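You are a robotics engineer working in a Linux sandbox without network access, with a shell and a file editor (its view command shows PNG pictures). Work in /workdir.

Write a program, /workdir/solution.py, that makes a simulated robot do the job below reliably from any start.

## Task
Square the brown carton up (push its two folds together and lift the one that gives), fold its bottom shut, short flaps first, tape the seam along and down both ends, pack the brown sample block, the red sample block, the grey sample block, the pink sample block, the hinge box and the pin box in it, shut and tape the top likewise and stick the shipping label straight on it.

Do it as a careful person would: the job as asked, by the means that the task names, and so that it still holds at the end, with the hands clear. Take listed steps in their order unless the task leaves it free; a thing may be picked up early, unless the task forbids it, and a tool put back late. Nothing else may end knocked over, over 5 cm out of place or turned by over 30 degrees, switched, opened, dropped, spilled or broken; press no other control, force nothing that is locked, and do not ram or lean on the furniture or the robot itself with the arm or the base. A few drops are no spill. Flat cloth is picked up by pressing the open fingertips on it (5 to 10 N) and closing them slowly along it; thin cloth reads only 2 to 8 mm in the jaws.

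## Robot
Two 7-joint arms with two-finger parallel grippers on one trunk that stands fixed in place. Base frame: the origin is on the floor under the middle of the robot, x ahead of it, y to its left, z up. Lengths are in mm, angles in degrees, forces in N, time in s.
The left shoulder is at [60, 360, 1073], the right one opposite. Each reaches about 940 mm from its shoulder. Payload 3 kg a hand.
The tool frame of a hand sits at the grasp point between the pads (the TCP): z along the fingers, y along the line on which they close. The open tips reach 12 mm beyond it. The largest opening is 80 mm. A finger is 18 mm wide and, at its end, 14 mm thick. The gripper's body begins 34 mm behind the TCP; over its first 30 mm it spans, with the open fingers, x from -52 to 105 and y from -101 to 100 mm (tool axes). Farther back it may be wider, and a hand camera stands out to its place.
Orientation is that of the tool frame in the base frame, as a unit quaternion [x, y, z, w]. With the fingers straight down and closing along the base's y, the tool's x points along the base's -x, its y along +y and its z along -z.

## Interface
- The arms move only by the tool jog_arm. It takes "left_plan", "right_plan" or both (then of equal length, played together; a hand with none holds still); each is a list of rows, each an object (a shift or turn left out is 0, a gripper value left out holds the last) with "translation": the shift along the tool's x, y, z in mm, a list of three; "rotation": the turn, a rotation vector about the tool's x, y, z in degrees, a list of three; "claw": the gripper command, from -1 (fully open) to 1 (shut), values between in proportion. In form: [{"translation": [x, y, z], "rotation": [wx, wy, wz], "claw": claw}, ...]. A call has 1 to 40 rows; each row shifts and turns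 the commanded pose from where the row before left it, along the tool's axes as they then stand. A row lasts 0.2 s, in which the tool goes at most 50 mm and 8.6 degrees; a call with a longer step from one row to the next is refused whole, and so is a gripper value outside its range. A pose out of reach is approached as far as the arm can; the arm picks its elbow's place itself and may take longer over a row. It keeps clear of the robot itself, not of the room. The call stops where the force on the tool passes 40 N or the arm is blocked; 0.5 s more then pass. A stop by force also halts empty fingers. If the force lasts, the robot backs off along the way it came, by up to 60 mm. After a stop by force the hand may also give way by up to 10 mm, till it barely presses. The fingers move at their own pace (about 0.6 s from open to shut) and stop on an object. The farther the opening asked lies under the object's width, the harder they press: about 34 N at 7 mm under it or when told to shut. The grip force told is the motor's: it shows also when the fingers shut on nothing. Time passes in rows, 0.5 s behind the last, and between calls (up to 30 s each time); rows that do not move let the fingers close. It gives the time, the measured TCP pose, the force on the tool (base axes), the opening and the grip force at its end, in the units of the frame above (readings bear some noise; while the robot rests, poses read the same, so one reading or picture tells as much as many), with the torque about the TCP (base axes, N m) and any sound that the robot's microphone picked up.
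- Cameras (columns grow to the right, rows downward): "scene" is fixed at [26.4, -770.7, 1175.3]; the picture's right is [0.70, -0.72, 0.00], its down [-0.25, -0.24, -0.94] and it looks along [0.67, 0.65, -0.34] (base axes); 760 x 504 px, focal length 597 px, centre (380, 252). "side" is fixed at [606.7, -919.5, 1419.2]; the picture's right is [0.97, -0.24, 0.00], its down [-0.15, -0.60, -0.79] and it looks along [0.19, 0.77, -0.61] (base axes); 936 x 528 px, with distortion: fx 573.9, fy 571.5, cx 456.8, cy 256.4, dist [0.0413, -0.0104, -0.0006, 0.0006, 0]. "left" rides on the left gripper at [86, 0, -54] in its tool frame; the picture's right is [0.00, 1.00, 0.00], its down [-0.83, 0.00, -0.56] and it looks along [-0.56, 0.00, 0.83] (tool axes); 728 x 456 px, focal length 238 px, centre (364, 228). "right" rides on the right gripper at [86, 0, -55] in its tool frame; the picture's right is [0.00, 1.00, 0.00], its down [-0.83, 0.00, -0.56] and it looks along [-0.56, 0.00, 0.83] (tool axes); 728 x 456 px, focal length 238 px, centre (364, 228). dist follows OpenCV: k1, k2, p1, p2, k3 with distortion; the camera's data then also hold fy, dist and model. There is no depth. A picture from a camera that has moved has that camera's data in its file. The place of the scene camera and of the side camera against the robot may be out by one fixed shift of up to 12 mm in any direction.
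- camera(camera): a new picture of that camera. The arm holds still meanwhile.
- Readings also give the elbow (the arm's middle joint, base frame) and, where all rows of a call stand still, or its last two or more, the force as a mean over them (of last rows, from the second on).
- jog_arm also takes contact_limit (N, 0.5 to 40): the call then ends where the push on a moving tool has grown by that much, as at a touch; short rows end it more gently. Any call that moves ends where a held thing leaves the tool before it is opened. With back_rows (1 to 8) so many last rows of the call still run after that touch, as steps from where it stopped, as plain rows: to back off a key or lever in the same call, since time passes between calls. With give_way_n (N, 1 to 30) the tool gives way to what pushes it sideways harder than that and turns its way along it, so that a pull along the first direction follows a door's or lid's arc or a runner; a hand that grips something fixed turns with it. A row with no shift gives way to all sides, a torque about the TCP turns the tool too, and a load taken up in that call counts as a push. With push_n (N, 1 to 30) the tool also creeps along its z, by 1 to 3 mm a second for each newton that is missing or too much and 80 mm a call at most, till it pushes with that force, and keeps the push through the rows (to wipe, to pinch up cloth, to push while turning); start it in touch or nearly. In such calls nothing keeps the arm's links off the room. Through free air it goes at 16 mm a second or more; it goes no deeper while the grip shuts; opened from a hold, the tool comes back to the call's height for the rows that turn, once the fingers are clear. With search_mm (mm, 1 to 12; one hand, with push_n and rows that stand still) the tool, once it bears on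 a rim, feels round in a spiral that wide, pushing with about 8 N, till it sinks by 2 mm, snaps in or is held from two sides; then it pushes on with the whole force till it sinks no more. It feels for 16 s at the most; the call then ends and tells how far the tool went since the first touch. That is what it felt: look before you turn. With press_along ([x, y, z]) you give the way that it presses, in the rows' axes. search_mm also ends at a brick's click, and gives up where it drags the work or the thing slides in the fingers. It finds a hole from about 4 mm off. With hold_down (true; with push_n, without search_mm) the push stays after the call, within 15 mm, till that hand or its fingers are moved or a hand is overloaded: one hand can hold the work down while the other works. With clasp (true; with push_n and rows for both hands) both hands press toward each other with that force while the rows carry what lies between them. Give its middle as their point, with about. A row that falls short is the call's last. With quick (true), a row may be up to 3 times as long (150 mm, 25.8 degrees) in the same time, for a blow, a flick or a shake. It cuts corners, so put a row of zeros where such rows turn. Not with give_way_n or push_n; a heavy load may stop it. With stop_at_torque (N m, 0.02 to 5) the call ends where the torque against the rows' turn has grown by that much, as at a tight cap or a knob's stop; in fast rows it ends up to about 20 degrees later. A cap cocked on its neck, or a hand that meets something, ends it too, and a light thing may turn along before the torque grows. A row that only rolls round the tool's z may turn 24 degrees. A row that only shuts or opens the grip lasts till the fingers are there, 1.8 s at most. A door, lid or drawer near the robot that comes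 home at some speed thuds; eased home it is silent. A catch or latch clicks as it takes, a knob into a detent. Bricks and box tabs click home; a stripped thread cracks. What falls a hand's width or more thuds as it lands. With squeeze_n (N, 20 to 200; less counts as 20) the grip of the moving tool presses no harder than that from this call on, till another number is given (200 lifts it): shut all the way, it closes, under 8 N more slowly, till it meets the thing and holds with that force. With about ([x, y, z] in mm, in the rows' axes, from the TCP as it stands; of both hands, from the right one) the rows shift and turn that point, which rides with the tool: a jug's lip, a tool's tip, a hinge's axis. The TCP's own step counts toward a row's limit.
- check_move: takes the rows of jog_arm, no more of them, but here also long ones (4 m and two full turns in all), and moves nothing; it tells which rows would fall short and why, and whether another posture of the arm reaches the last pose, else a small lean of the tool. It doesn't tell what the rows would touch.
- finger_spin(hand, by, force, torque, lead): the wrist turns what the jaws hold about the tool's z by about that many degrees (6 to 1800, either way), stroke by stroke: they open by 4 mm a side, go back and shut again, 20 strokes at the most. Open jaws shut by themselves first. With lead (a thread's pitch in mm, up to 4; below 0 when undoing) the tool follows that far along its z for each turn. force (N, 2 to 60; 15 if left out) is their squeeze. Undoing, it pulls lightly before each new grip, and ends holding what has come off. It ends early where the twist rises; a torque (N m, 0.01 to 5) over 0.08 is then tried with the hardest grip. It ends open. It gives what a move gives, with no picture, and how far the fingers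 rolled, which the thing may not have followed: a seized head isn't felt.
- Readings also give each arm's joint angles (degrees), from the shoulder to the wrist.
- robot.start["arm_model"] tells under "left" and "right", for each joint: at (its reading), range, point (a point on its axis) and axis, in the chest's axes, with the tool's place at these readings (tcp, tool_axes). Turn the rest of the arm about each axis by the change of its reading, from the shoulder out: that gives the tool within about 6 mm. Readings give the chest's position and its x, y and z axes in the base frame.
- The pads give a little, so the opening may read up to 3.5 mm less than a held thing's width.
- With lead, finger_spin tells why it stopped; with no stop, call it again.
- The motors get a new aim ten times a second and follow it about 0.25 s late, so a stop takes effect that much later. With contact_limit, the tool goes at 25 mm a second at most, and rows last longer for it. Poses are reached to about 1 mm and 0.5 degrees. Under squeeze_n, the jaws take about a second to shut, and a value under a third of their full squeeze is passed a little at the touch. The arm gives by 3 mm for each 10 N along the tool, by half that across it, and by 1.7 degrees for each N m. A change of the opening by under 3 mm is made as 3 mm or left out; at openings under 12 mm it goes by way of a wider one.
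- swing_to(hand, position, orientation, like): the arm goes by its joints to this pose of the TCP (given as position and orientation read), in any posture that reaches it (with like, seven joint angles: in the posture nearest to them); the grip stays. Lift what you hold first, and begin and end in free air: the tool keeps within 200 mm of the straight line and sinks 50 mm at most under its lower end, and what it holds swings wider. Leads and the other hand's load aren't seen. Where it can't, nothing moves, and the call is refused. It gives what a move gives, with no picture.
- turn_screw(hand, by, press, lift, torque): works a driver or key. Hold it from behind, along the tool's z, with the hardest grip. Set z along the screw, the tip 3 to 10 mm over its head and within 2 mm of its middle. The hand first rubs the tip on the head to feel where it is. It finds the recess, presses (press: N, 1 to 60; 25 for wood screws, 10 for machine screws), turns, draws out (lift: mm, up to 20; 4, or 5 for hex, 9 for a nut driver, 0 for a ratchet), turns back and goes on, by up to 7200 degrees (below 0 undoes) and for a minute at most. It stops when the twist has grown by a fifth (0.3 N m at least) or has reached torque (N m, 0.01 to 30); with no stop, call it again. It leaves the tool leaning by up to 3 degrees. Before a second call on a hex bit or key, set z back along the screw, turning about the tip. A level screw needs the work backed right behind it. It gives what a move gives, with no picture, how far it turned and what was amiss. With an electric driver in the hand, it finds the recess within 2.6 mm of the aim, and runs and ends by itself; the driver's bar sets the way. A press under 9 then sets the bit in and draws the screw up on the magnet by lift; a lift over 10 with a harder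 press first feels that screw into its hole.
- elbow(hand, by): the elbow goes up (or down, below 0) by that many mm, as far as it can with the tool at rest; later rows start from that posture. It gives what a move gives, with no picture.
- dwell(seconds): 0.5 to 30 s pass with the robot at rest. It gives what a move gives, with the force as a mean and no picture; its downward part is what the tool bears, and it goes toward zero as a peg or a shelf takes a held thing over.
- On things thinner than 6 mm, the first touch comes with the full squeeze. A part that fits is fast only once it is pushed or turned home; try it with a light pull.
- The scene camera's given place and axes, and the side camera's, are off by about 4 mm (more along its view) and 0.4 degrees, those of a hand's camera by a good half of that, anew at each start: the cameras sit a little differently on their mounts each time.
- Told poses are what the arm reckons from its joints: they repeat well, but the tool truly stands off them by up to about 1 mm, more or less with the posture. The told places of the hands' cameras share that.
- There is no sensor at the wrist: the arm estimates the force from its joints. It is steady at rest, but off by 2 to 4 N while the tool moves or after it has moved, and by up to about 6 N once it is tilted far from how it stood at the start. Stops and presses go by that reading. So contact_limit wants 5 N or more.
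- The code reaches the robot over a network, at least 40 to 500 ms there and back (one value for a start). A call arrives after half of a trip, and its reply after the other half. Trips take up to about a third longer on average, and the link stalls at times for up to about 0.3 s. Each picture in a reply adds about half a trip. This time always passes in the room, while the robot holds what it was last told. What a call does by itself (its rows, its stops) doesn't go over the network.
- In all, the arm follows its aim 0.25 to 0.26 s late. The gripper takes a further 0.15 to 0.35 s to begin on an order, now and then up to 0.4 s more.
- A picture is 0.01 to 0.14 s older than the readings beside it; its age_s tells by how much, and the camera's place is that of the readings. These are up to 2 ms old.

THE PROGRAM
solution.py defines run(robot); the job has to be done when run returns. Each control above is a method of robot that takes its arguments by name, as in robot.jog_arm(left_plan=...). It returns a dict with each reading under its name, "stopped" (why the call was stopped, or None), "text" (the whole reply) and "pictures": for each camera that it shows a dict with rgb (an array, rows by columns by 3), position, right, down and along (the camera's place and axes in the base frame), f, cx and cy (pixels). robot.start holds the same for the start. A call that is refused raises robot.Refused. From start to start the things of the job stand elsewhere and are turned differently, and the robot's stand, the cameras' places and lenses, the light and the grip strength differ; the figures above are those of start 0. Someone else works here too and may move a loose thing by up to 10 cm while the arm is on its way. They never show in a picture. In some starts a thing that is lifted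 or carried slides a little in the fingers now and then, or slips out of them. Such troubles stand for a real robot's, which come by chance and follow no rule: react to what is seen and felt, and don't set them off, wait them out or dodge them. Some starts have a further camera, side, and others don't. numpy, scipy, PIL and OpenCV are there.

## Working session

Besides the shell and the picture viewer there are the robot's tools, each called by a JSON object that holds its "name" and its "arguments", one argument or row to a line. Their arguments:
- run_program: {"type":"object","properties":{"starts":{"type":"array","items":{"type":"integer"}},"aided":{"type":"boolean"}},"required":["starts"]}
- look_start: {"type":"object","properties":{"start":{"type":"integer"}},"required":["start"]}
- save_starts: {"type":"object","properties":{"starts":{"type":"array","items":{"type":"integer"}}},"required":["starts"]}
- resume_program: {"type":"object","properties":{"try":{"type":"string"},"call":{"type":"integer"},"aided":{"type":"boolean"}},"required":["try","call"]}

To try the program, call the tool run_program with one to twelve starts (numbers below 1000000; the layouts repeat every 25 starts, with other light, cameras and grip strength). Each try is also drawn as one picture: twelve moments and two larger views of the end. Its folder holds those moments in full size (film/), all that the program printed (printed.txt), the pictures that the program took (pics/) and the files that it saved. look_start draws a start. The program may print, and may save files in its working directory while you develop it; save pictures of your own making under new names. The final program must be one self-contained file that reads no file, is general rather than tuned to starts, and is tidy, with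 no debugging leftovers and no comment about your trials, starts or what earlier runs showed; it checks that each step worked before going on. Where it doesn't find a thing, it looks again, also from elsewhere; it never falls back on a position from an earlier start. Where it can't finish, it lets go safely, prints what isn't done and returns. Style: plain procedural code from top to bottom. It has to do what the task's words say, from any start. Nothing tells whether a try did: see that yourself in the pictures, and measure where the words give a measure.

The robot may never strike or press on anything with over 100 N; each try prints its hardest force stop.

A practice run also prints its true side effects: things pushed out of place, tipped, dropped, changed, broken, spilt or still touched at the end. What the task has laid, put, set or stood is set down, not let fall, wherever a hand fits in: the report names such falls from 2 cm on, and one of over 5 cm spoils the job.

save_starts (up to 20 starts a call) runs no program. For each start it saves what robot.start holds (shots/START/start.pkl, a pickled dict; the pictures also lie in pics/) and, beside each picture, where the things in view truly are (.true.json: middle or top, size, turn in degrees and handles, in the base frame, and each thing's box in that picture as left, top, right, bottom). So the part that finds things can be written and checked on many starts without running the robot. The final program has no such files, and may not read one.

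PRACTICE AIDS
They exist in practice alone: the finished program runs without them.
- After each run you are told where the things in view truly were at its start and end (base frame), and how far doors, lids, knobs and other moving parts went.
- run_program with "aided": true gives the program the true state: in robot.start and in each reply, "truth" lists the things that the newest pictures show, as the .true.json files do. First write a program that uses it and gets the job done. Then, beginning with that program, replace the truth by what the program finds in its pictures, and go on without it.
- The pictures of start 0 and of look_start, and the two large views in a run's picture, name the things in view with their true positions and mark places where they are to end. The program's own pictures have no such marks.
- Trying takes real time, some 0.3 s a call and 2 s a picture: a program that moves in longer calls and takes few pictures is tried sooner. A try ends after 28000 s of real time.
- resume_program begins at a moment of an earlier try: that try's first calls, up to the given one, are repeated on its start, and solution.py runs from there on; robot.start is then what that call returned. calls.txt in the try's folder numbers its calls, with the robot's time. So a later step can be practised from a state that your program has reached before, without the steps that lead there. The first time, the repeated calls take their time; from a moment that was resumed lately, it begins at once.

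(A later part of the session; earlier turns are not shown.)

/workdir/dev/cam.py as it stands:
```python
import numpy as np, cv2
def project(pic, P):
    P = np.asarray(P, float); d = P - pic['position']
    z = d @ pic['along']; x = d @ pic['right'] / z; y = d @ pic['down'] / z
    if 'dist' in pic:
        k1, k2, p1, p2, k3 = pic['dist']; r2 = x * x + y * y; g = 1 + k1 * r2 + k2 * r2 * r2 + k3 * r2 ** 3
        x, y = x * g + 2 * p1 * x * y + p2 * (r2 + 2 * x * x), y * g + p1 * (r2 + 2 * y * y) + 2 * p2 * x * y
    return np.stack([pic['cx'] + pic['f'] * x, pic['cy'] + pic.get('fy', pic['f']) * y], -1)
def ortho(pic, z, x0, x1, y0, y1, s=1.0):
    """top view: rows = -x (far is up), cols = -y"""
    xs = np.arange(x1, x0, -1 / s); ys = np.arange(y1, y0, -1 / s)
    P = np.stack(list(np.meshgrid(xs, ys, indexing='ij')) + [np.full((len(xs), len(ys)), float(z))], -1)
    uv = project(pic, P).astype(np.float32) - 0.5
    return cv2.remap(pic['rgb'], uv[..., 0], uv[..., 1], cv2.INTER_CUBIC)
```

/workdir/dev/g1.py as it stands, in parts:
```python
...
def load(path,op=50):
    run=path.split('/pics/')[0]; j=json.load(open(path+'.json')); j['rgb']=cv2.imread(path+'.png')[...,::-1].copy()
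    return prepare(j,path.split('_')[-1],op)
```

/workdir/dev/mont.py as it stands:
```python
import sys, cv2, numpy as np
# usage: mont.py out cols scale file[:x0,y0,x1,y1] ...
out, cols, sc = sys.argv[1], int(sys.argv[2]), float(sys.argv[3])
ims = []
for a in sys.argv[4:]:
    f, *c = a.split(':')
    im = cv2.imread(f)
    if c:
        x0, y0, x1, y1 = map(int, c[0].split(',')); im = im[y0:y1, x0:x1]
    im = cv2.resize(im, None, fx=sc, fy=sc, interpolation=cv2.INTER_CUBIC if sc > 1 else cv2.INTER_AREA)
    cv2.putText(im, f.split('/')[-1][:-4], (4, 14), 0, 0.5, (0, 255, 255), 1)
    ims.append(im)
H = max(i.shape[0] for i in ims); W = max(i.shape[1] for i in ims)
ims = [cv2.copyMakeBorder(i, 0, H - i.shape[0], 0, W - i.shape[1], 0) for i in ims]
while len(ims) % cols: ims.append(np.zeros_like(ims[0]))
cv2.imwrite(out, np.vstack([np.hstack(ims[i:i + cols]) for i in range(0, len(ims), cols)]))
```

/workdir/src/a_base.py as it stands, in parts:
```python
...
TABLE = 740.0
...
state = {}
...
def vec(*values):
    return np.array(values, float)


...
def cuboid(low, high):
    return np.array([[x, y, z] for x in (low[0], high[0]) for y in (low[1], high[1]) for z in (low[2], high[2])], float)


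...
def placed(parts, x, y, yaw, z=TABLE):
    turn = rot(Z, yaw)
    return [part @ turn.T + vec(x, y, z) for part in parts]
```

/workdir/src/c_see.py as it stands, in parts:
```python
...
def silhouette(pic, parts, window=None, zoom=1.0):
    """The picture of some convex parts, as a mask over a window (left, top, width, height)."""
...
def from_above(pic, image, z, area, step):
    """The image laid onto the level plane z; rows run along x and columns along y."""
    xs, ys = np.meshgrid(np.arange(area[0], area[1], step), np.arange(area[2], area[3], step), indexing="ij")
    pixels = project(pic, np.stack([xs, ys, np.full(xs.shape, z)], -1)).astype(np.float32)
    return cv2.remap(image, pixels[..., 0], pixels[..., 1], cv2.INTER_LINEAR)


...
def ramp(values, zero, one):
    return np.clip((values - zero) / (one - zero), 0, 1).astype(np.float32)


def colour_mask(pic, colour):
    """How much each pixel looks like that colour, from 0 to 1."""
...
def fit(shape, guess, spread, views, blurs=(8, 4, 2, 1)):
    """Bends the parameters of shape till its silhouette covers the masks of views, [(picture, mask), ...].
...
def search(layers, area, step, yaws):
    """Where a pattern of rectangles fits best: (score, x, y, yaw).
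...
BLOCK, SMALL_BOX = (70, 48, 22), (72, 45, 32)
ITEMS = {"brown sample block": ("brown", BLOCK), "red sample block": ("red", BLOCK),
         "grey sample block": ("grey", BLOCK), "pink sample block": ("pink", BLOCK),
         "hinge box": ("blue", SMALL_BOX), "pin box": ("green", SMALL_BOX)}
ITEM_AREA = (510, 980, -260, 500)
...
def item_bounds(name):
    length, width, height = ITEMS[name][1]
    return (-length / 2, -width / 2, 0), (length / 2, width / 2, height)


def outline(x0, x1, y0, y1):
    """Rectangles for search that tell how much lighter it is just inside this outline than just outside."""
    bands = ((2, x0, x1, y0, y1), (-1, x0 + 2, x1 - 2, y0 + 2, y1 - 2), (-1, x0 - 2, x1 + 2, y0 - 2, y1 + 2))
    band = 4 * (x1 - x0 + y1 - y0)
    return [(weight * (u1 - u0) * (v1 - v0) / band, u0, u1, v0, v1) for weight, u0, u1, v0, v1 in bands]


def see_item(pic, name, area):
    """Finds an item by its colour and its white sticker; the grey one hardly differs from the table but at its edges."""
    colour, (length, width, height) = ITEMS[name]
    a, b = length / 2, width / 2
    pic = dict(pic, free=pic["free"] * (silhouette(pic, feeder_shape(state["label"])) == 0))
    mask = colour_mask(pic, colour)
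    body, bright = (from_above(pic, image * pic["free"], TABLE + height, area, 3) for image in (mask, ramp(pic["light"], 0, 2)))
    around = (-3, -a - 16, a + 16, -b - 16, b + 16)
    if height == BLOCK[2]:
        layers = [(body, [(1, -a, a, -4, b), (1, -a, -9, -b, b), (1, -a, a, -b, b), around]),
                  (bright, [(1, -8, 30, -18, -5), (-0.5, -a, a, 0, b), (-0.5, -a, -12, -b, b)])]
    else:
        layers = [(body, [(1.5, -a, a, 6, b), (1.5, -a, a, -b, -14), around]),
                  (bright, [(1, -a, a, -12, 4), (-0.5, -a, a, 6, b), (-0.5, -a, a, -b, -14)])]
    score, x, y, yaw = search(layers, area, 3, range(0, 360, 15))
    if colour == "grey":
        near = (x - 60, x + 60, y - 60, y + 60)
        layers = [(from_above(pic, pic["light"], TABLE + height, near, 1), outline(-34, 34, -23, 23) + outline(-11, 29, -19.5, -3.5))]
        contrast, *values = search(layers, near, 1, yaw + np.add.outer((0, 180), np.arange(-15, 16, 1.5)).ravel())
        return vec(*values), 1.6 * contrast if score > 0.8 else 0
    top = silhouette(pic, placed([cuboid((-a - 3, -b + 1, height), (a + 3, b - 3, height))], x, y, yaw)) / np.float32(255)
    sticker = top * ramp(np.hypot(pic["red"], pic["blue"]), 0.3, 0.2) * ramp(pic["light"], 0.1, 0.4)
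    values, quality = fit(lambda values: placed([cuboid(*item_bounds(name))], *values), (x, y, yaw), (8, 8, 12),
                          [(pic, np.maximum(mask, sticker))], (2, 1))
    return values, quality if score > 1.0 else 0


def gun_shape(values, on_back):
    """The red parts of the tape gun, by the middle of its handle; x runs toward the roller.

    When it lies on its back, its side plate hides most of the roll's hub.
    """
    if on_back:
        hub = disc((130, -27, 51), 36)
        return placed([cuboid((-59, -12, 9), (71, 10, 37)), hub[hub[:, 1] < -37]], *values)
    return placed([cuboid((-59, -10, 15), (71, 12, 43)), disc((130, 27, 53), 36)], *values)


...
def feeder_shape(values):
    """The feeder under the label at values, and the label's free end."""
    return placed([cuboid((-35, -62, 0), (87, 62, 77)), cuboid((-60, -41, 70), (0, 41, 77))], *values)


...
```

```bash
cd /workdir && cat src/j_turn.py src/k_pack.py src/l_label.py src/m_run.py; cat dev/mk.sh dev/dbg.py dev/r2.py dev/dry.sh
```

```text
# ---------------------------------------------------------------- turning the carton over

TURNING_PLACE = vec(640, -240, 0)
LEVEL_POSTURES = ((-10, 45, -20, -100, -115, 125, 25), (-28, 40, 8, -110, 76, 92, -16))


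def upright_clasp(place, shear, z, gap):
    """Both hands from above, the sides of their fingers gap mm off the end walls of the carton at place."""
    middle, turn = vec(*place[:2], z), rot(Z, place[2] + shear - 90)
    return {hand: (middle + rot(Z, place[2]) @ (SIDE[hand] * (132.5 + gap) * Y), turn @ tool(-Z, SIDE[hand] * Y), 60) for hand in HANDS}


def carry_between_hands(goal, lower):
    """Takes the shut carton between both hands and sets it down at goal."""
    values = state["carton"]
    start, shear = values[:3], values[3]
    z = carton_pose(values, False, lower)[0][2] + 35
    travel(*upright_clasp(start, shear, z + 70, 12).values())
    move_both([upright_clasp(start, shear, z, 12)], speed=80)
    settle(*HANDS)
    move_both([upright_clasp(start, shear, z, -2.5), upright_clasp(start, shear, z + 6, -2.5)], speed=25)
    move_both([upright_clasp(place, shear, z + 6, -2.5) for place in np.linspace(start, goal, 8)[1:]], speed=100, turn=25)
    move_both([upright_clasp(goal, shear, z, -2.5), upright_clasp(goal, shear, z, 20)], speed=30)
    move_both([upright_clasp(goal, shear, z + 70, 40)])
    state["carton"] = vec(*goal, *values[3:])


def level_clasp(middle, roll, gap):
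    """Both hands nearly level, their fingertips gap mm off the end walls, rolled toward the robot."""
    return {hand: (middle + SIDE[hand] * (137.4 + gap) * Y, rot(Y, -roll) @ tool(vec(0, -SIDE[hand] * sin(75), -cos(75)), Z), 44)
            for hand in HANDS}


def tumble(point, angle, start, goal):
    """Gives the carton, tipped by angle so far, a quarter turn between the hands, which hold it at its point.

    Its middle goes from start to goal, and its lowest edge stays close to the table.
    """
    corners = np.vstack(carton_parts(90, SHUT, OPEN)) - point

    def held(turned, lift, gap):
        turn = rot(Y, angle + turned)
        middle = start + (goal - start) * np.clip(turned / 30 - 2, 0, 1) + turn @ point
        return level_clasp(vec(*middle[:2], TABLE + lift - (corners @ turn.T)[:, 2].min()), 90 - turned, gap)

    travel(*held(0, 60 if angle else 130, 30 if angle else 70).values(), like=LEVEL_POSTURES)
    move_both([held(0, 0, 12)], speed=80)
    settle(*HANDS)
    move_both([held(0, 0, -3.5), held(0, 8, -3.5)], speed=25)
    move_both([held(turned, 8, -3.5) for turned in range(10, 91, 10)], speed=100, turn=25)
    move_both([held(90, 0, -3.5), held(90, 0, 10)], speed=25)
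    move_both([held(90, 60, 30)])


def turn_carton_over():
    carry_between_hands(TURNING_PLACE, OPEN)
    tumble(vec(0, 0, 0), 0, TURNING_PLACE, TURNING_PLACE)
    tumble(vec(-33, 0, -27.5), 90, TURNING_PLACE, PACKING_PLACE)
    move(*(shifted(aim(hand), vec(0, 40 * SIDE[hand], 160)) for hand in HANDS))
    values = find_carton((*PACKING_PLACE, 90), OPEN, SHUT)
    set_rim(values, OPEN)
    if sum(shows_tape(pic, y, 0) for pic in state["views"] for y in range(-90, 91, 30)) > 10:
        state["shape"] = (SHUT, OPEN, False)
        raise Trouble("the carton is still bottom up")


# ---------------------------------------------------------------- packing

WRIST_OVER_FLAPS = 777


def packing_grip(name):
    """The grip on the item where it belongs: in two piles in the carton's middle, which leaves the short flaps room to swing down."""
    names, values = list(ITEMS), state["carton"]
    k = names.index(name)
    yaw = values[2] + 180 * (k % 2)
    hold = item_grip(name, (*values[:2] + 42 * vec(cos(yaw), sin(yaw)), yaw), 0)
    return shifted(hold, (4 + sum(ITEMS[under][1][2] for under in names[k % 2:k:2])) * Z, hold[2])


def bring_for_packing(name):
    carton = (state["carton"], *OPEN_BOUNDS)
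    for _ in range(12):
        turn = best_grip(name, state["items"][name], obstacles(name, carton), (0, 180))
        if turn is None:
            make_room(name, carton, OVER_FLAPS)
        elif bring_item(name, turn, packing_grip(name), OVER_FLAPS):
            return
    raise Trouble(f"the {name} could not be picked up")


def watch_carton():
    """Where the right hand's camera sees the open carton."""
    pic, values = look("right"), state["carton"]
    return fit(lambda place: carton_shape([*place, *values[2:]], SHUT), values[:2], (20, 20), [(pic, colour_mask(pic, "brown"))], (16, 8, 4))[0]


def pack_items():
    """The left hand packs, while the right hand's camera watches that the carton stays where it is."""
    if not carton_is_at(PACKING_PLACE):
        carry_by_flaps(PACKING_PLACE, SHUT)
    values = state["carton"]
    travel(right=facing("right", vec(600, values[1] - 420, 1120), vec(*values[:2], 850)))
    find_items(state["items"])
    before = watch_carton()
    for name in list(state["items"]):
        bring_for_packing(name)
        if np.linalg.norm(watch_carton() - before) > 6:
            raise Trouble("the carton has been moved")
        set_item_down(packing_grip(name), OVER_FLAPS, WRIST_OVER_FLAPS)
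        del state["items"][name]
    find_carton(values, OPEN, SHUT)


# ---------------------------------------------------------------- labelling

LABEL_PITCH = 45
LABEL_ASIDE = 40
LABELLING_PLACE = vec(628, -318, 35)


def label_pinch(values, lift, width, gap=0):
    """The hand whose lower finger is gap mm under the label's free end, when that is lifted by lift."""
    turn = rot(Z, values[2])
    along, normal = vec(cos(LABEL_PITCH), 0, -sin(LABEL_PITCH)), vec(sin(LABEL_PITCH), 0, cos(LABEL_PITCH))
    end = vec(-57 + 0.25 * lift, 0, 75 + lift)
    return vec(*values[:2], TABLE) + turn @ (end + 3 * along + (width / 2 - gap) * normal), turn @ tool(along, Y), width


def label_pose(y, z, pitch, width=0):
    """The hand that lays the label along the seam, its free end first."""
    return at_rim(vec(-LABEL_ASIDE, y, z), tool(vec(0, -cos(pitch), -sin(pitch)), X), width)


def dab_pose(x, y, above, pitch):
    """A hand's fingertips over the carton's top, leaning away from the hand that lays the label."""
    turn = tool(vec(0, cos(pitch), -sin(pitch)), -Y)
    return at_rim(vec(x, y, above) - turn @ vec(9, 0, 12), turn, 24)


def carry_to_labelling_place():
    """Brings the carton where it is clear of the feeder and both hands reach its top."""
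    carry_between_hands(LABELLING_PLACE, SHUT)
    find_carton((*LABELLING_PLACE, 90), SHUT, SHUT)
    if not carton_is_at(LABELLING_PLACE):
        raise Trouble("the carton slipped while it was carried")


def find_label(hand):
    """Looks for the label on its feeder."""
    for back, height in ((205, 1010), (245, 1050), (225, 980)):
        target = vec(*state["label"][:2], TABLE + 75)
        travel(**{hand: (*facing(hand, target + vec(-back, 60 * SIDE[hand], height - target[2]), target), 80)})
        values, quality = see_label(look(hand))
        if quality > 0.5:
            state["label"] = values
            return values
    raise Trouble("the label was not found on its feeder")


def take_label():
    """Lifts the label's free end on the lower finger, pinches it and draws the label off its feeder."""
    hand, other = HANDS if leeway("left", label_pinch(state["label"], 0, 40, 8)) > 20 else HANDS[::-1]
    state["label hands"] = hand, other
    travel(**{other: REST[other]})
    values = find_label(hand)
    back = rot(Z, values[2]) @ -X
    start = label_pinch(values, 0, 40, 8)
    travel(**{hand: shifted(start, 20 * back + 150 * Z, 40)})
    move(**{hand: shifted(start, 20 * back + 10 * Z)}, speed=120)
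    settle(hand)
    move(**{hand: start}, speed=40)
    move(**{hand: [label_pinch(values, *step) for step in ((0, 40), (10, 36), (20, 26), (27, 12), (30, 0))]}, speed=20, squeeze_n=200)
    grip(hand, 0)
    move(**{hand: [shifted(aim(hand), 15 * back + 50 * Z), shifted(aim(hand), 50 * back + 150 * Z)]}, speed=80)
    seen, quality = see_label(look(hand))
    if quality > 0.5 and np.linalg.norm(seen[:2] - values[:2]) < 40:
        raise Trouble("the label stayed on its feeder")


def lay_label():
    """Lays the label on the carton, and pins it with the other hand while the glued finger pulls free."""
    hand, other = state["label hands"]
    values = state["carton"]
    set_rim(values[:4] + (0, 0, 180 * (hand == "right"), 0), SHUT)
    travel(**{other: dab_pose(-LABEL_ASIDE, -130, 110, 60)})
    travel(**{hand: label_pose(5, 140, 45)})
    settle(*HANDS)
    seen, _ = see_carton([look(other)], values, SHUT, SHUT)
    if np.linalg.norm(seen[:2] - values[:2]) > 12:
        raise Trouble("the carton has been moved")
    move(**{hand: [label_pose(*step) for step in ((5, 90, 45), (12, 80, 45), (28, 58, 45), (38, 38, 47), (42, 28, 48))]}, speed=40)
    move(**{other: [dab_pose(-LABEL_ASIDE, -75, 25, 60), dab_pose(-LABEL_ASIDE, -42, 8, 60)]}, speed=80)
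    move(**{other: dab_pose(-LABEL_ASIDE, -42, -4, 60)}, speed=20)
    move(**{hand: label_pose(42, 32, 48, 12)})
    move(**{hand: label_pose(80, 32, 48)[:2]}, speed=15)
    move(**{hand: label_pose(110, 160, 48, 12)}, speed=120)
    move(**{other: dab_pose(-LABEL_ASIDE, -60, 160, 60)}, speed=120)


def find_label_on_carton():
    """Where the label lies in the frame of the carton's top, and how far it is turned against the seam."""
    values = find_carton(state["carton"], SHUT, SHUT)
    set_rim(values, SHUT)
    area = (values[0] - 170, values[0] + 170, values[1] - 170, values[1] + 170)
    seen = best_of(lambda pic: see_label(pic, 106, area), state["views"], "the label on the carton")
    return (*(vec(*(seen[:2] - values[:2]), 0) @ state["rim"][1])[:2], wrap(seen[2] - values[2] - 90, 180))


def press_label():
    """Dabs the label down from end to end."""
    x, y, _ = find_label_on_carton()
    travel(REST["left"], dab_pose(x, y - 50, 120, 80))
    move(right=dab_pose(x, y - 50, 10, 80), speed=120)
    settle("right")
    move(right=[dab_pose(x, y + along, above, 80) for along in range(-50, 51, 14) for above in (7, -4, -4, 7)], speed=30)
    rise("right", 1000)
    x, y, turn = find_label_on_carton()
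    if abs(turn) > 6 or abs(x) > 52 or abs(y) > 65:
        raise Trouble("the label does not lie straight on the carton's top")


# ---------------------------------------------------------------- the job

def back_off():
    """Lifts the hands clear, and puts back the gun or the item that they hold."""
    for hand in (*HANDS, "left"):
        position, turn = aim(hand)
        within_reach = [z for z in range(900, 1081, 20) if leeway(hand, (vec(*position[:2], z), turn)) > 25]
        try:
            if state[hand, "load"] is None and 1 < opening(hand) < 27:
                grip(hand, 30)
            rise(hand, max(within_reach, default=0), speed=100)
        except Trouble as trouble:
            print(f"backing off: {trouble}")
    settle(*HANDS)
    if state["left", "load"] is not None:
        travel(left=shifted(state["left", "load"], 230 * Z))
        set_item_down(state["left", "load"], OVER_FLAPS)
    if state["right", "load"] is not None:
        carry_gun_off(GUN_PARK)


def persist(step, *args):
    """Does a step. If it goes wrong, backs off, looks for the carton again and tries anew."""
    for attempt in range(4):
        try:
            if attempt and state["shape"]:
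                find_carton(state["carton"], *state["shape"])
            return step(*args)
        except Trouble as trouble:
            print(f"{step.__name__}: {trouble}")
            back_off()
    raise Trouble("it went wrong four times")


STEPS = (("find the things", survey),
         ("clear the carton's place", clear_carton_area),
         ("lay the tape gun aside", park_gun),
         ("open the carton", open_carton),
         ("stand it on end", stand_carton),
         ("square it up", square_carton),
         ("fold the bottom's short flaps", fold_short_flaps, OPEN),
         ("fold the bottom's long flaps", fold_long_flaps, OPEN),
         ("tape the bottom", tape_seam, OPEN),
         ("lay the tape gun aside again", park_gun),
         ("turn the carton over", turn_carton_over),
         ("pack it", pack_items),
         ("carry it to the taping place", carry_by_flaps, TAPING_PLACE, SHUT),
         ("fold the top's short flaps", fold_short_flaps, SHUT),
         ("fold the top's long flaps", fold_long_flaps, SHUT),
         ("tape the top", tape_seam, SHUT),
         ("carry it to the labelling place", carry_to_labelling_place),
         ("take the label", take_label),
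         ("lay it on the carton", lay_label),
         ("press it down", press_label),
         ("put the tape gun back", put_gun_back))


def run(robot):
    state.clear()
    state.update(robot=robot, now=dict(robot.start), heard="", shape=None)
    for hand in HANDS:
        state[hand, "aim"], state[hand, "load"] = measured(hand), None
    for k, (_, *step) in enumerate(STEPS):
        try:
            persist(*step)
        except (Trouble, robot.Refused) as trouble:
            print(f"Stopped, because {trouble}. Not done: {', '.join(what for what, *_ in STEPS[k:])}.")
            return
    print("The carton is packed, taped and labelled.")
#!/bin/bash
cd /workdir; cat src/[a-y]_*.py $(for f in "$@"; do echo dev/$f; done) > solution.py; python3 -m py_compile solution.py && python3 -m pyflakes solution.py 2>/dev/null | head; echo built $(wc -l < solution.py)

# ======== debug layer
import pickle, time, traceback
np.set_printoptions(precision=1, suppress=True, linewidth=200)
D = {'calls': 0, 'truth': {}, 'fit': 0}
class Proxy:
    def __init__(s, r): s.r = r; s.start = r.start; s.Refused = r.Refused
    def __getattr__(s, n):
        def f(**kw):
            r = getattr(s.r, n)(**kw); D['calls'] += 1
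            if r.get('truth'):
                for t in r['truth']: D['truth'][t['name']] = dict(t, at=r.get('clock', state['now']['clock']))
            if 'left_position' in r:
                ex = [l for l in r['text'].split('\n') if l.strip() and not l.startswith(('clock', 'left_', 'right_', 'chest', 'stopped', 'truth', 'taken', 'left joints', 'right joints', 'stops so far'))]
                who = [fr.name for fr in traceback.extract_stack() if fr.name not in ('move', 'move_both', 'f', 'travel', 'grip', 'look', 'rise', '<listcomp>', 'w')][-1]
                with open('trace.txt', 'a') as fo:
                    fo.write(f"{D['calls']} {r['clock']} {who} " + ' | '.join(f"{[round(a) for a in r[h + '_position']]} F{r[h + '_ft_force']} T{r[h + '_ft_torque']} o{r[h + '_opening']} q{[round(a) for a in r[h + '_joint angles']]}" for h in HANDS if n == 'jog_arm' and h + '_plan' in kw or n != 'jog_arm' and h in kw.values()) + f" {(r.get('stopped') or '')[:90]} {' / '.join(ex)[:150] if n != 'camera' else 'CAM'}\n")
                if any('leant' in l for l in ex): print('  !', who, [l for l in ex if 'leant' in l])
            return r
        return f
def tr(name): return D['truth'].get(name, {})
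def flaps():
    return ' '.join(f"{''.join(w[0] for w in n.split()[2:])}{t['now']:.0f}" for n, t in sorted(D['truth'].items()) if 'now' in t and t['at'] > state['now']['clock'] - 4)
def say(*a): print(f"[{D['calls']} {state['now']['clock']:.0f}s]", *a)
def dump(name, obj):
    D['fit'] += 1; pickle.dump(obj, open(f"{name}{D['calls']:03d}.pkl", 'wb'))
def slim(p): return {k: v for k, v in p.items() if k not in ('red', 'blue', 'light')}
def keep(): return {k: v for k, v in state.items() if k not in ('robot', 'now', 'views')}
_see_carton = see_carton
def see_carton(pics, guess, upper, lower, lying=False):
    v, q = _see_carton(pics, guess, upper, lower, lying)
    dump('carton', dict(pics=[slim(p) for p in pics], guess=guess, upper=upper, lower=lower, lying=lying, v=v, q=q, truth=dict(D['truth']), state=keep()))
    c = tr('brown carton'); e = ''
    if c and c['at'] > state['now']['clock'] - 4:
        m, R = carton_pose(v, lying, lower); sd = R @ vec(85 * sin(v[3]) + 1.75, -85 * cos(v[3]), 0)
        e = f"err{min((m + k * sd - c['centre'] for k in (1, -1)), key=np.linalg.norm)} yaw{c['yaw']}"
    if not D.get('quiet'): say('carton', v, f'q{q:.2f}', e, flaps())
    return v, q
def checkpoint(name):
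    say('==', name); pickle.dump(keep(), open(f'state_{name}.pkl', 'wb'))
def begin(robot, saved=None):
    state.clear(); state.update(pickle.load(open(saved, 'rb')) if saved else {})
    state.update(robot=Proxy(robot), now=dict(robot.start), heard='')
    if not saved: state.update({(h, 'aim'): measured(h) for h in HANDS})
def probe(tag):
    pic = look('right'); dump('gun_' + tag, dict(pic=slim(pic), pose=measured('right'), aim=aim('right'), truth=tr('red tape gun'), state=keep()))
    g = tr('red tape gun'); p, R = measured('right'); n = state['now']
    say(tag, 'gun', R.T @ (np.array(g['centre']) - p) if g and g['at'] > n['clock'] - 1 else None, 'off', p - aim('right')[0], 'F', n['right_ft_force'], n['left_ft_force'], 'o', n['right_opening'], 'heard', state['heard'].split()); state['heard'] = ''
def guarded(robot, steps, saved=None):
    begin(robot, saved)
    try: steps()
    except Trouble as t: say('TROUBLE', str(t)[:150], [(f.name, f.lineno) for f in traceback.extract_tb(t.__traceback__)][2:-1])
def peek(tag, cam='scene'):
    state['robot'].camera(camera=cam); n = state['now']; c = tr('brown carton'); g = tr('red tape gun'); p, R = measured('right')
    say(tag, 'box', box_in_rim(), flaps(), 'gun', R.T @ (np.array(g['centre']) - p) if g and g['at'] > n['clock'] - 1 else None, 'offR', p - aim('right')[0], 'FR', n['right_ft_force'], 'FL', n['left_ft_force'], 'o', n['right_opening'], state['heard'].split()); state['heard'] = ''
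def resumed(robot, steps, path):
    d = pickle.load(open('/workdir/runs/' + path, 'rb')); d = d.get('state', d)
    state.clear(); state.update(d); state.update(robot=Proxy(robot), now=dict(robot.start), heard='')
    if 'clock' not in state['now']: note(state['robot'].dwell(seconds=0.5))
    state.update({(h, 'aim'): measured(h) for h in HANDS})
    try: steps()
    except Trouble as t: say('TROUBLE', str(t)[:150], [(f.name, f.lineno) for f in traceback.extract_tb(t.__traceback__)][2:-1])
def true_box():
    c = tr('brown carton'); R = rot(Z, c['yaw'] + 90); m = np.array(c['centre'])
    return min((m + k * 86.75 * R[:, 0] for k in (1, -1)), key=lambda q: np.linalg.norm((q - state['rim'][0])[:2])), wrap(c['yaw'] + 90, 180)
def box_in_rim():
    m, yaw = true_box(); o, R = state['rim']
    return vec(*(R.T @ (m - o))[:2], wrap(yaw - np.degrees(np.arctan2(R[1, 0], R[0, 0])), 180))

_run, _persist, _handle, _press_on, _gaps = run, persist, handle_in_hand, press_on, tape_is_whole
def persist(step, *args):
    _persist(step, *args); name = step.__name__ + ('2' if args and args[-1] == SHUT else '')
    pickle.dump(keep(), open(f'state_{name}.pkl', 'wb')); D.setdefault('done', []).append(f"{name}@{D['calls']}")
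def handle_in_hand():
    v = _handle(); D.setdefault('handle', []).append(v); return v
def press_on(*a):
    d = _press_on(*a); D.setdefault('depth', []).append(d); return d
def tape_is_whole():
    g = _gaps(); say('whole', g, D.pop('depth', ''), round(state['gun length'], 1)); return g
_draw_back = draw_back
def draw_back():
    _draw_back()
_floc = find_label_on_carton
def find_label_on_carton():
    r = _floc(); t = tr('shipping label'); D['label'] = vec(*r); return r
def run(robot):
    D['quiet'] = True
    try: _run(Proxy(robot))
    finally: say(' '.join(D.get('done', [])[-2:]), 'label', D.get('label'), 'thuds', [l.split()[0] + l.split()[2] for l in open('trace.txt') if 'thud' in l])
#!/bin/bash
cd /workdir; python3 dev/mock.py ${1:-13} 2>&1 | grep -v "open_carton\|'roll'\|'tape_seam'\|put_gun\|tumble\|find_carton\|fold_short_flaps'" | cut -c1-220 | tail -${2:-12}
```

```bash
cd /workdir && cat dev/i2.py dev/g1.py dev/stubs.py; ls runs/077_start3/pics | head -80 | tr '\n' ' '; cat runs/077_start3/printed.txt | cut -c1-250 | head -30
```

```text
exec(open('/workdir/dev/g1.py').read())
state.update(pickle.load(open('/workdir/runs/077_start3/state_survey.pkl','rb')))
import glob
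fs=sorted(glob.glob('/workdir/runs/077_start3/pics/*_left.json'))[4:12]; ims=[]
for f in fs:
    p=load(f[:-5],80); v=see_item(p,'grey sample block',(516,656,-114,26)); print(f[-14:],p['position'],v)
    ims.append(cam.ortho(p,762,516,656,-114,26,2.2)[...,::-1])
cv2.imwrite('/workdir/tmp/a.png',np.vstack([np.hstack(ims[:4]),np.hstack(ims[4:])]))
import sys,json,pickle; sys.path.insert(0,'/workdir'); sys.path.insert(0,'/workdir/dev')
import numpy as np, cv2
exec(open('/workdir/solution.py').read().split('# ======== debug layer')[0])
import cam
np.set_printoptions(precision=1,suppress=True,linewidth=200)
def load(path,op=50):
    run=path.split('/pics/')[0]; j=json.load(open(path+'.json')); j['rgb']=cv2.imread(path+'.png')[...,::-1].copy()
    return prepare(j,path.split('_')[-1],op)
import os
_survey = S.survey
def survey():
    _survey()
    S.see_gun = lambda pic: (S.state['gun'], 1)
    if os.environ.get('BACK'): S.state['gun'][3] = 1
    S.see_flat_carton = lambda pic: ((S.vec(*S.SQUARING_PLACE[:2], 3) if flat.pop() else S.state['carton']), 1)
    S._see_carton = lambda pics, guess, upper, lower, lying=False: (S.vec(*guess[:4], *upper), 1)
    S.see_item = lambda pic, name, area: (S.state['items'][name].copy(), 1)
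    S.see_label = lambda pic, *a: (S.vec(*S.state['carton'][:2], S.state['carton'][2] + 90), 1) if a else (S.state['label'], 1 if 'find_label' in [f.name for f in traceback.extract_stack()] else 0)
    S.dump = lambda *a: None
    S._handle = lambda: S.vec(0, 0)
flat = [1] * 20 + [0]
S.survey = survey
S.STEPS = ((S.STEPS[0][0], survey),) + S.STEPS[1:]
def MOCK_WIDTH(h, p):
    names = [f.name for f in traceback.extract_stack()]
    f = sys._getframe()
    while f and f.f_code.co_name != 'bring_item': f = f.f_back
    if f: return S.ITEMS[f.f_locals['name']][1][0 if f.f_locals['turn'] % 180 else 1]
    return 22 if 'take_gun' in names else 0
S.MOCK_WIDTH = MOCK_WIDTH
S.peek = lambda *a: None
S.probe = lambda *a: None
S.watch_carton = lambda: S.vec(0, 0)
_tg = S.tape_is_whole
S.tape_is_whole = lambda: _tg() or True
000_left.json 000_left.png 000_right.json 000_right.png 000_scene.json 000_scene.png 000_side.json 000_side.png 002_left.json 002_left.png 003_right.json 003_right.png 005_left.json 005_left.png 006_right.json 006_right.png 009_left.json 009_left.png 010_right.json 010_right.png 015_left.json 015_left.png 036_left.json 036_left.png 053_left.json 053_left.png 058_left.json 058_left.png 062_left.json 062_left.png 067_left.json 067_left.png 071_left.json 071_left.png 076_left.json 076_left.png 080_left.json 080_left.png 085_left.json 085_left.png 089_left.json 089_left.png 094_left.json 094_left.png 097_left.json 097_left.png 102_left.json 102_left.png 106_left.json 106_left.png 110_left.json 110_left.png 114_left.json 114_left.png 119_left.json 119_left.png 122_left.json 122_left.png 127_left.json 127_left.png 130_left.json 130_left.png 135_left.json 135_left.png 138_left.json 138_left.png 143_left.json 143_left.png 146_left.json 146_left.png 151_left.json 151_left.png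 154_left.json 154_left.png 159_left.json 159_left.png 162_left.json 162_left.png 167_left.json 167_left.png clear_carton_area: the table could not be cleared for the carton
clear_carton_area: the table could not be cleared for the carton
clear_carton_area: the table could not be cleared for the carton
clear_carton_area: the table could not be cleared for the carton
Stopped, because it went wrong four times. Not done: clear the carton's place, lay the tape gun aside, open the carton, stand it on end, square it up, fold the bottom's short flaps, fold the bottom's long flaps, tape the bottom, lay the tape gun asid
[486 842s] survey@9 label None thuds []
```

```bash
cd /workdir && python3 dev/mont.py /tmp/m.png 2 1 runs/077_start3/pics/058_left.png runs/077_start3/pics/067_left.png
```

```text
(no output)
```

```bash
cd /workdir && python3 - <<'E'
import re
s=open('src/c_see.py').read()
a=s.index('def see_item('); b=s.index('def gun_shape')
new='''def see_item_near(pic, name, guess):
    """Fits an item that lies about at guess. The grey one hardly differs from the table but at its edges."""
    colour, (length, width, height) = ITEMS[name]
    x, y, yaw = guess
    if colour == "grey":
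        near = (x - 55, x + 55, y - 55, y + 55)
        layers = [(from_above(pic, pic["light"], TABLE + height, near, 1), outline(-34, 34, -23, 23) + outline(-11, 29, -19.5, -3.5))]
        contrast, *values = search(layers, near, 1, yaw + np.add.outer((0, 180), np.arange(-15, 16, 1.5)).ravel())
        return vec(*values), 1.6 * contrast
    top = cuboid((-length / 2 - 3, 1 - width / 2, height), (length / 2 + 3, width / 2 - 3, height))
    sticker = silhouette(pic, placed([top], *guess)) / np.float32(255) * ramp(np.hypot(pic["red"], pic["blue"]), 0.3, 0.2)
    mask = np.maximum(colour_mask(pic, colour), sticker * ramp(pic["light"], 0.1, 0.4))
    return fit(lambda values: placed([cuboid(*item_bounds(name))], *values), guess, (8, 8, 12), [(pic, mask)], (2, 1))


def see_item(pic, name, area):
    """Finds an item by its colour and its white sticker."""
    colour, (length, width, height) = ITEMS[name]
    a, b = length / 2, width / 2
    pic = dict(pic, free=pic["free"] * (silhouette(pic, feeder_shape(state["label"])) == 0))
    images = colour_mask(pic, colour), ramp(pic["light"], 0, 2), ramp(np.hypot(pic["red"], pic["blue"]), 0.1, 0.2)
    body, bright, tinted = (from_above(pic, image * pic["free"], TABLE + height, area, 3) for image in images)
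    around = (-3, -a - 16, a + 16, -b - 16, b + 16)
    if height == BLOCK[2]:
        layers = [(body, [(1, -a, a, -4, b), (1, -a, -9, -b, b), (1, -a, a, -b, b), around]),
                  (bright, [(1, -8, 30, -18, -5), (-0.5, -a, a, 0, b), (-0.5, -a, -12, -b, b)])]
    else:
        layers = [(body, [(1.5, -a, a, 6, b), (1.5, -a, a, -b, -14), around]),
                  (bright, [(1, -a, a, -12, 4), (-0.5, -a, a, 6, b), (-0.5, -a, a, -b, -14)])]
    if colour == "grey":
        layers.append((tinted, [(-1, 4 - a, a - 4, 0, b - 4)]))
    score, *guess = search(layers, area, 3, range(0, 360, 15))
    values, quality = see_item_near(pic, name, guess)
    return values, quality if score > (0.8 if colour == "grey" else 1.0) else 0


'''
open('src/c_see.py','w').write(s[:a]+new+s[b:])
E
bash dev/mk.sh; cat > dev/i3.py <<'E'
exec(open('/workdir/dev/g1.py').read())
state.update(pickle.load(open('/workdir/runs/077_start3/state_survey.pkl','rb')))
import glob
print(state['items'])
fs=sorted(glob.glob('/workdir/runs/077_start3/pics/*_left.json'))[4:14]
for f in fs:
    p=load(f[:-5],80); print(f[-14:],p['position'],see_item(p,'grey sample block',ITEM_AREA), see_item_near(p,'grey sample block',(586,-44,268)))
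E
python3 dev/i3.py
```

```text
built 1712
{'brown sample block': array([589.6, -48.9, 134.9]), 'red sample block': array([599.3,  64. , 181.8]), 'grey sample block': array([676., -16., 270.]), 'pink sample block': array([706.3, 226.6, 343. ]), 'hinge box': array([765.3,  36. , 287.7]), 'pin box': array([859.3, 188.6, 271.7])}
/015_left.json [518.1  20.7 907.8] (array([674., -17., 270.]), 1.1270541191101076) (array([534. , -36. , 269.5]), 0.6642618179321289)
/036_left.json [ 678.3 -116.7  906.7] (array([676. , -18. , 268.5]), 1.4125399589538574) (array([637. , -20. , 449.5]), 0.4776388168334961)
/053_left.json [ 592.6  107.6 1094.7] (array([586. , -44. , 268.5]), 0.9085731506347656) (array([587., -44., 268.]), 0.9102446556091309)
/058_left.json [ 584.8 -144.5  907. ] (array([590., -83., 180.]), 0.5640201568603516) (array([585., -46., 268.]), 1.3771568298339845)
/062_left.json [ 593.1  108.1 1095.7] (array([587. , -44. , 268.5]), 0.9747726440429688) (array([587., -44., 268.]), 0.9828324317932129)
/067_left.json [ 585.9 -144.4  908.2] (array([590., -83., 180.]), 0.5446374893188477) (array([585., -46., 268.]), 1.3703472137451174)
/071_left.json [ 594.4  107.7 1095.6] (array([587. , -44. , 268.5]), 0.9855731010437012) (array([587., -44., 268.]), 0.9926907539367676)
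/076_left.json [ 586.7 -144.1  907. ] (array([590., -83., 180.]), 0.6165651321411133) (array([586. , -46. , 266.5]), 1.3608259201049806)
/080_left.json [ 593.4  107.1 1096. ] (array([587. , -44. , 268.5]), 0.9523704528808594) (array([587., -44., 268.]), 0.9593258857727052)
/085_left.json [ 586.  -144.5  906.9] (array([590., -83., 180.]), 0.5674409866333008) (array([586. , -46. , 266.5]), 1.390884590148926)
```

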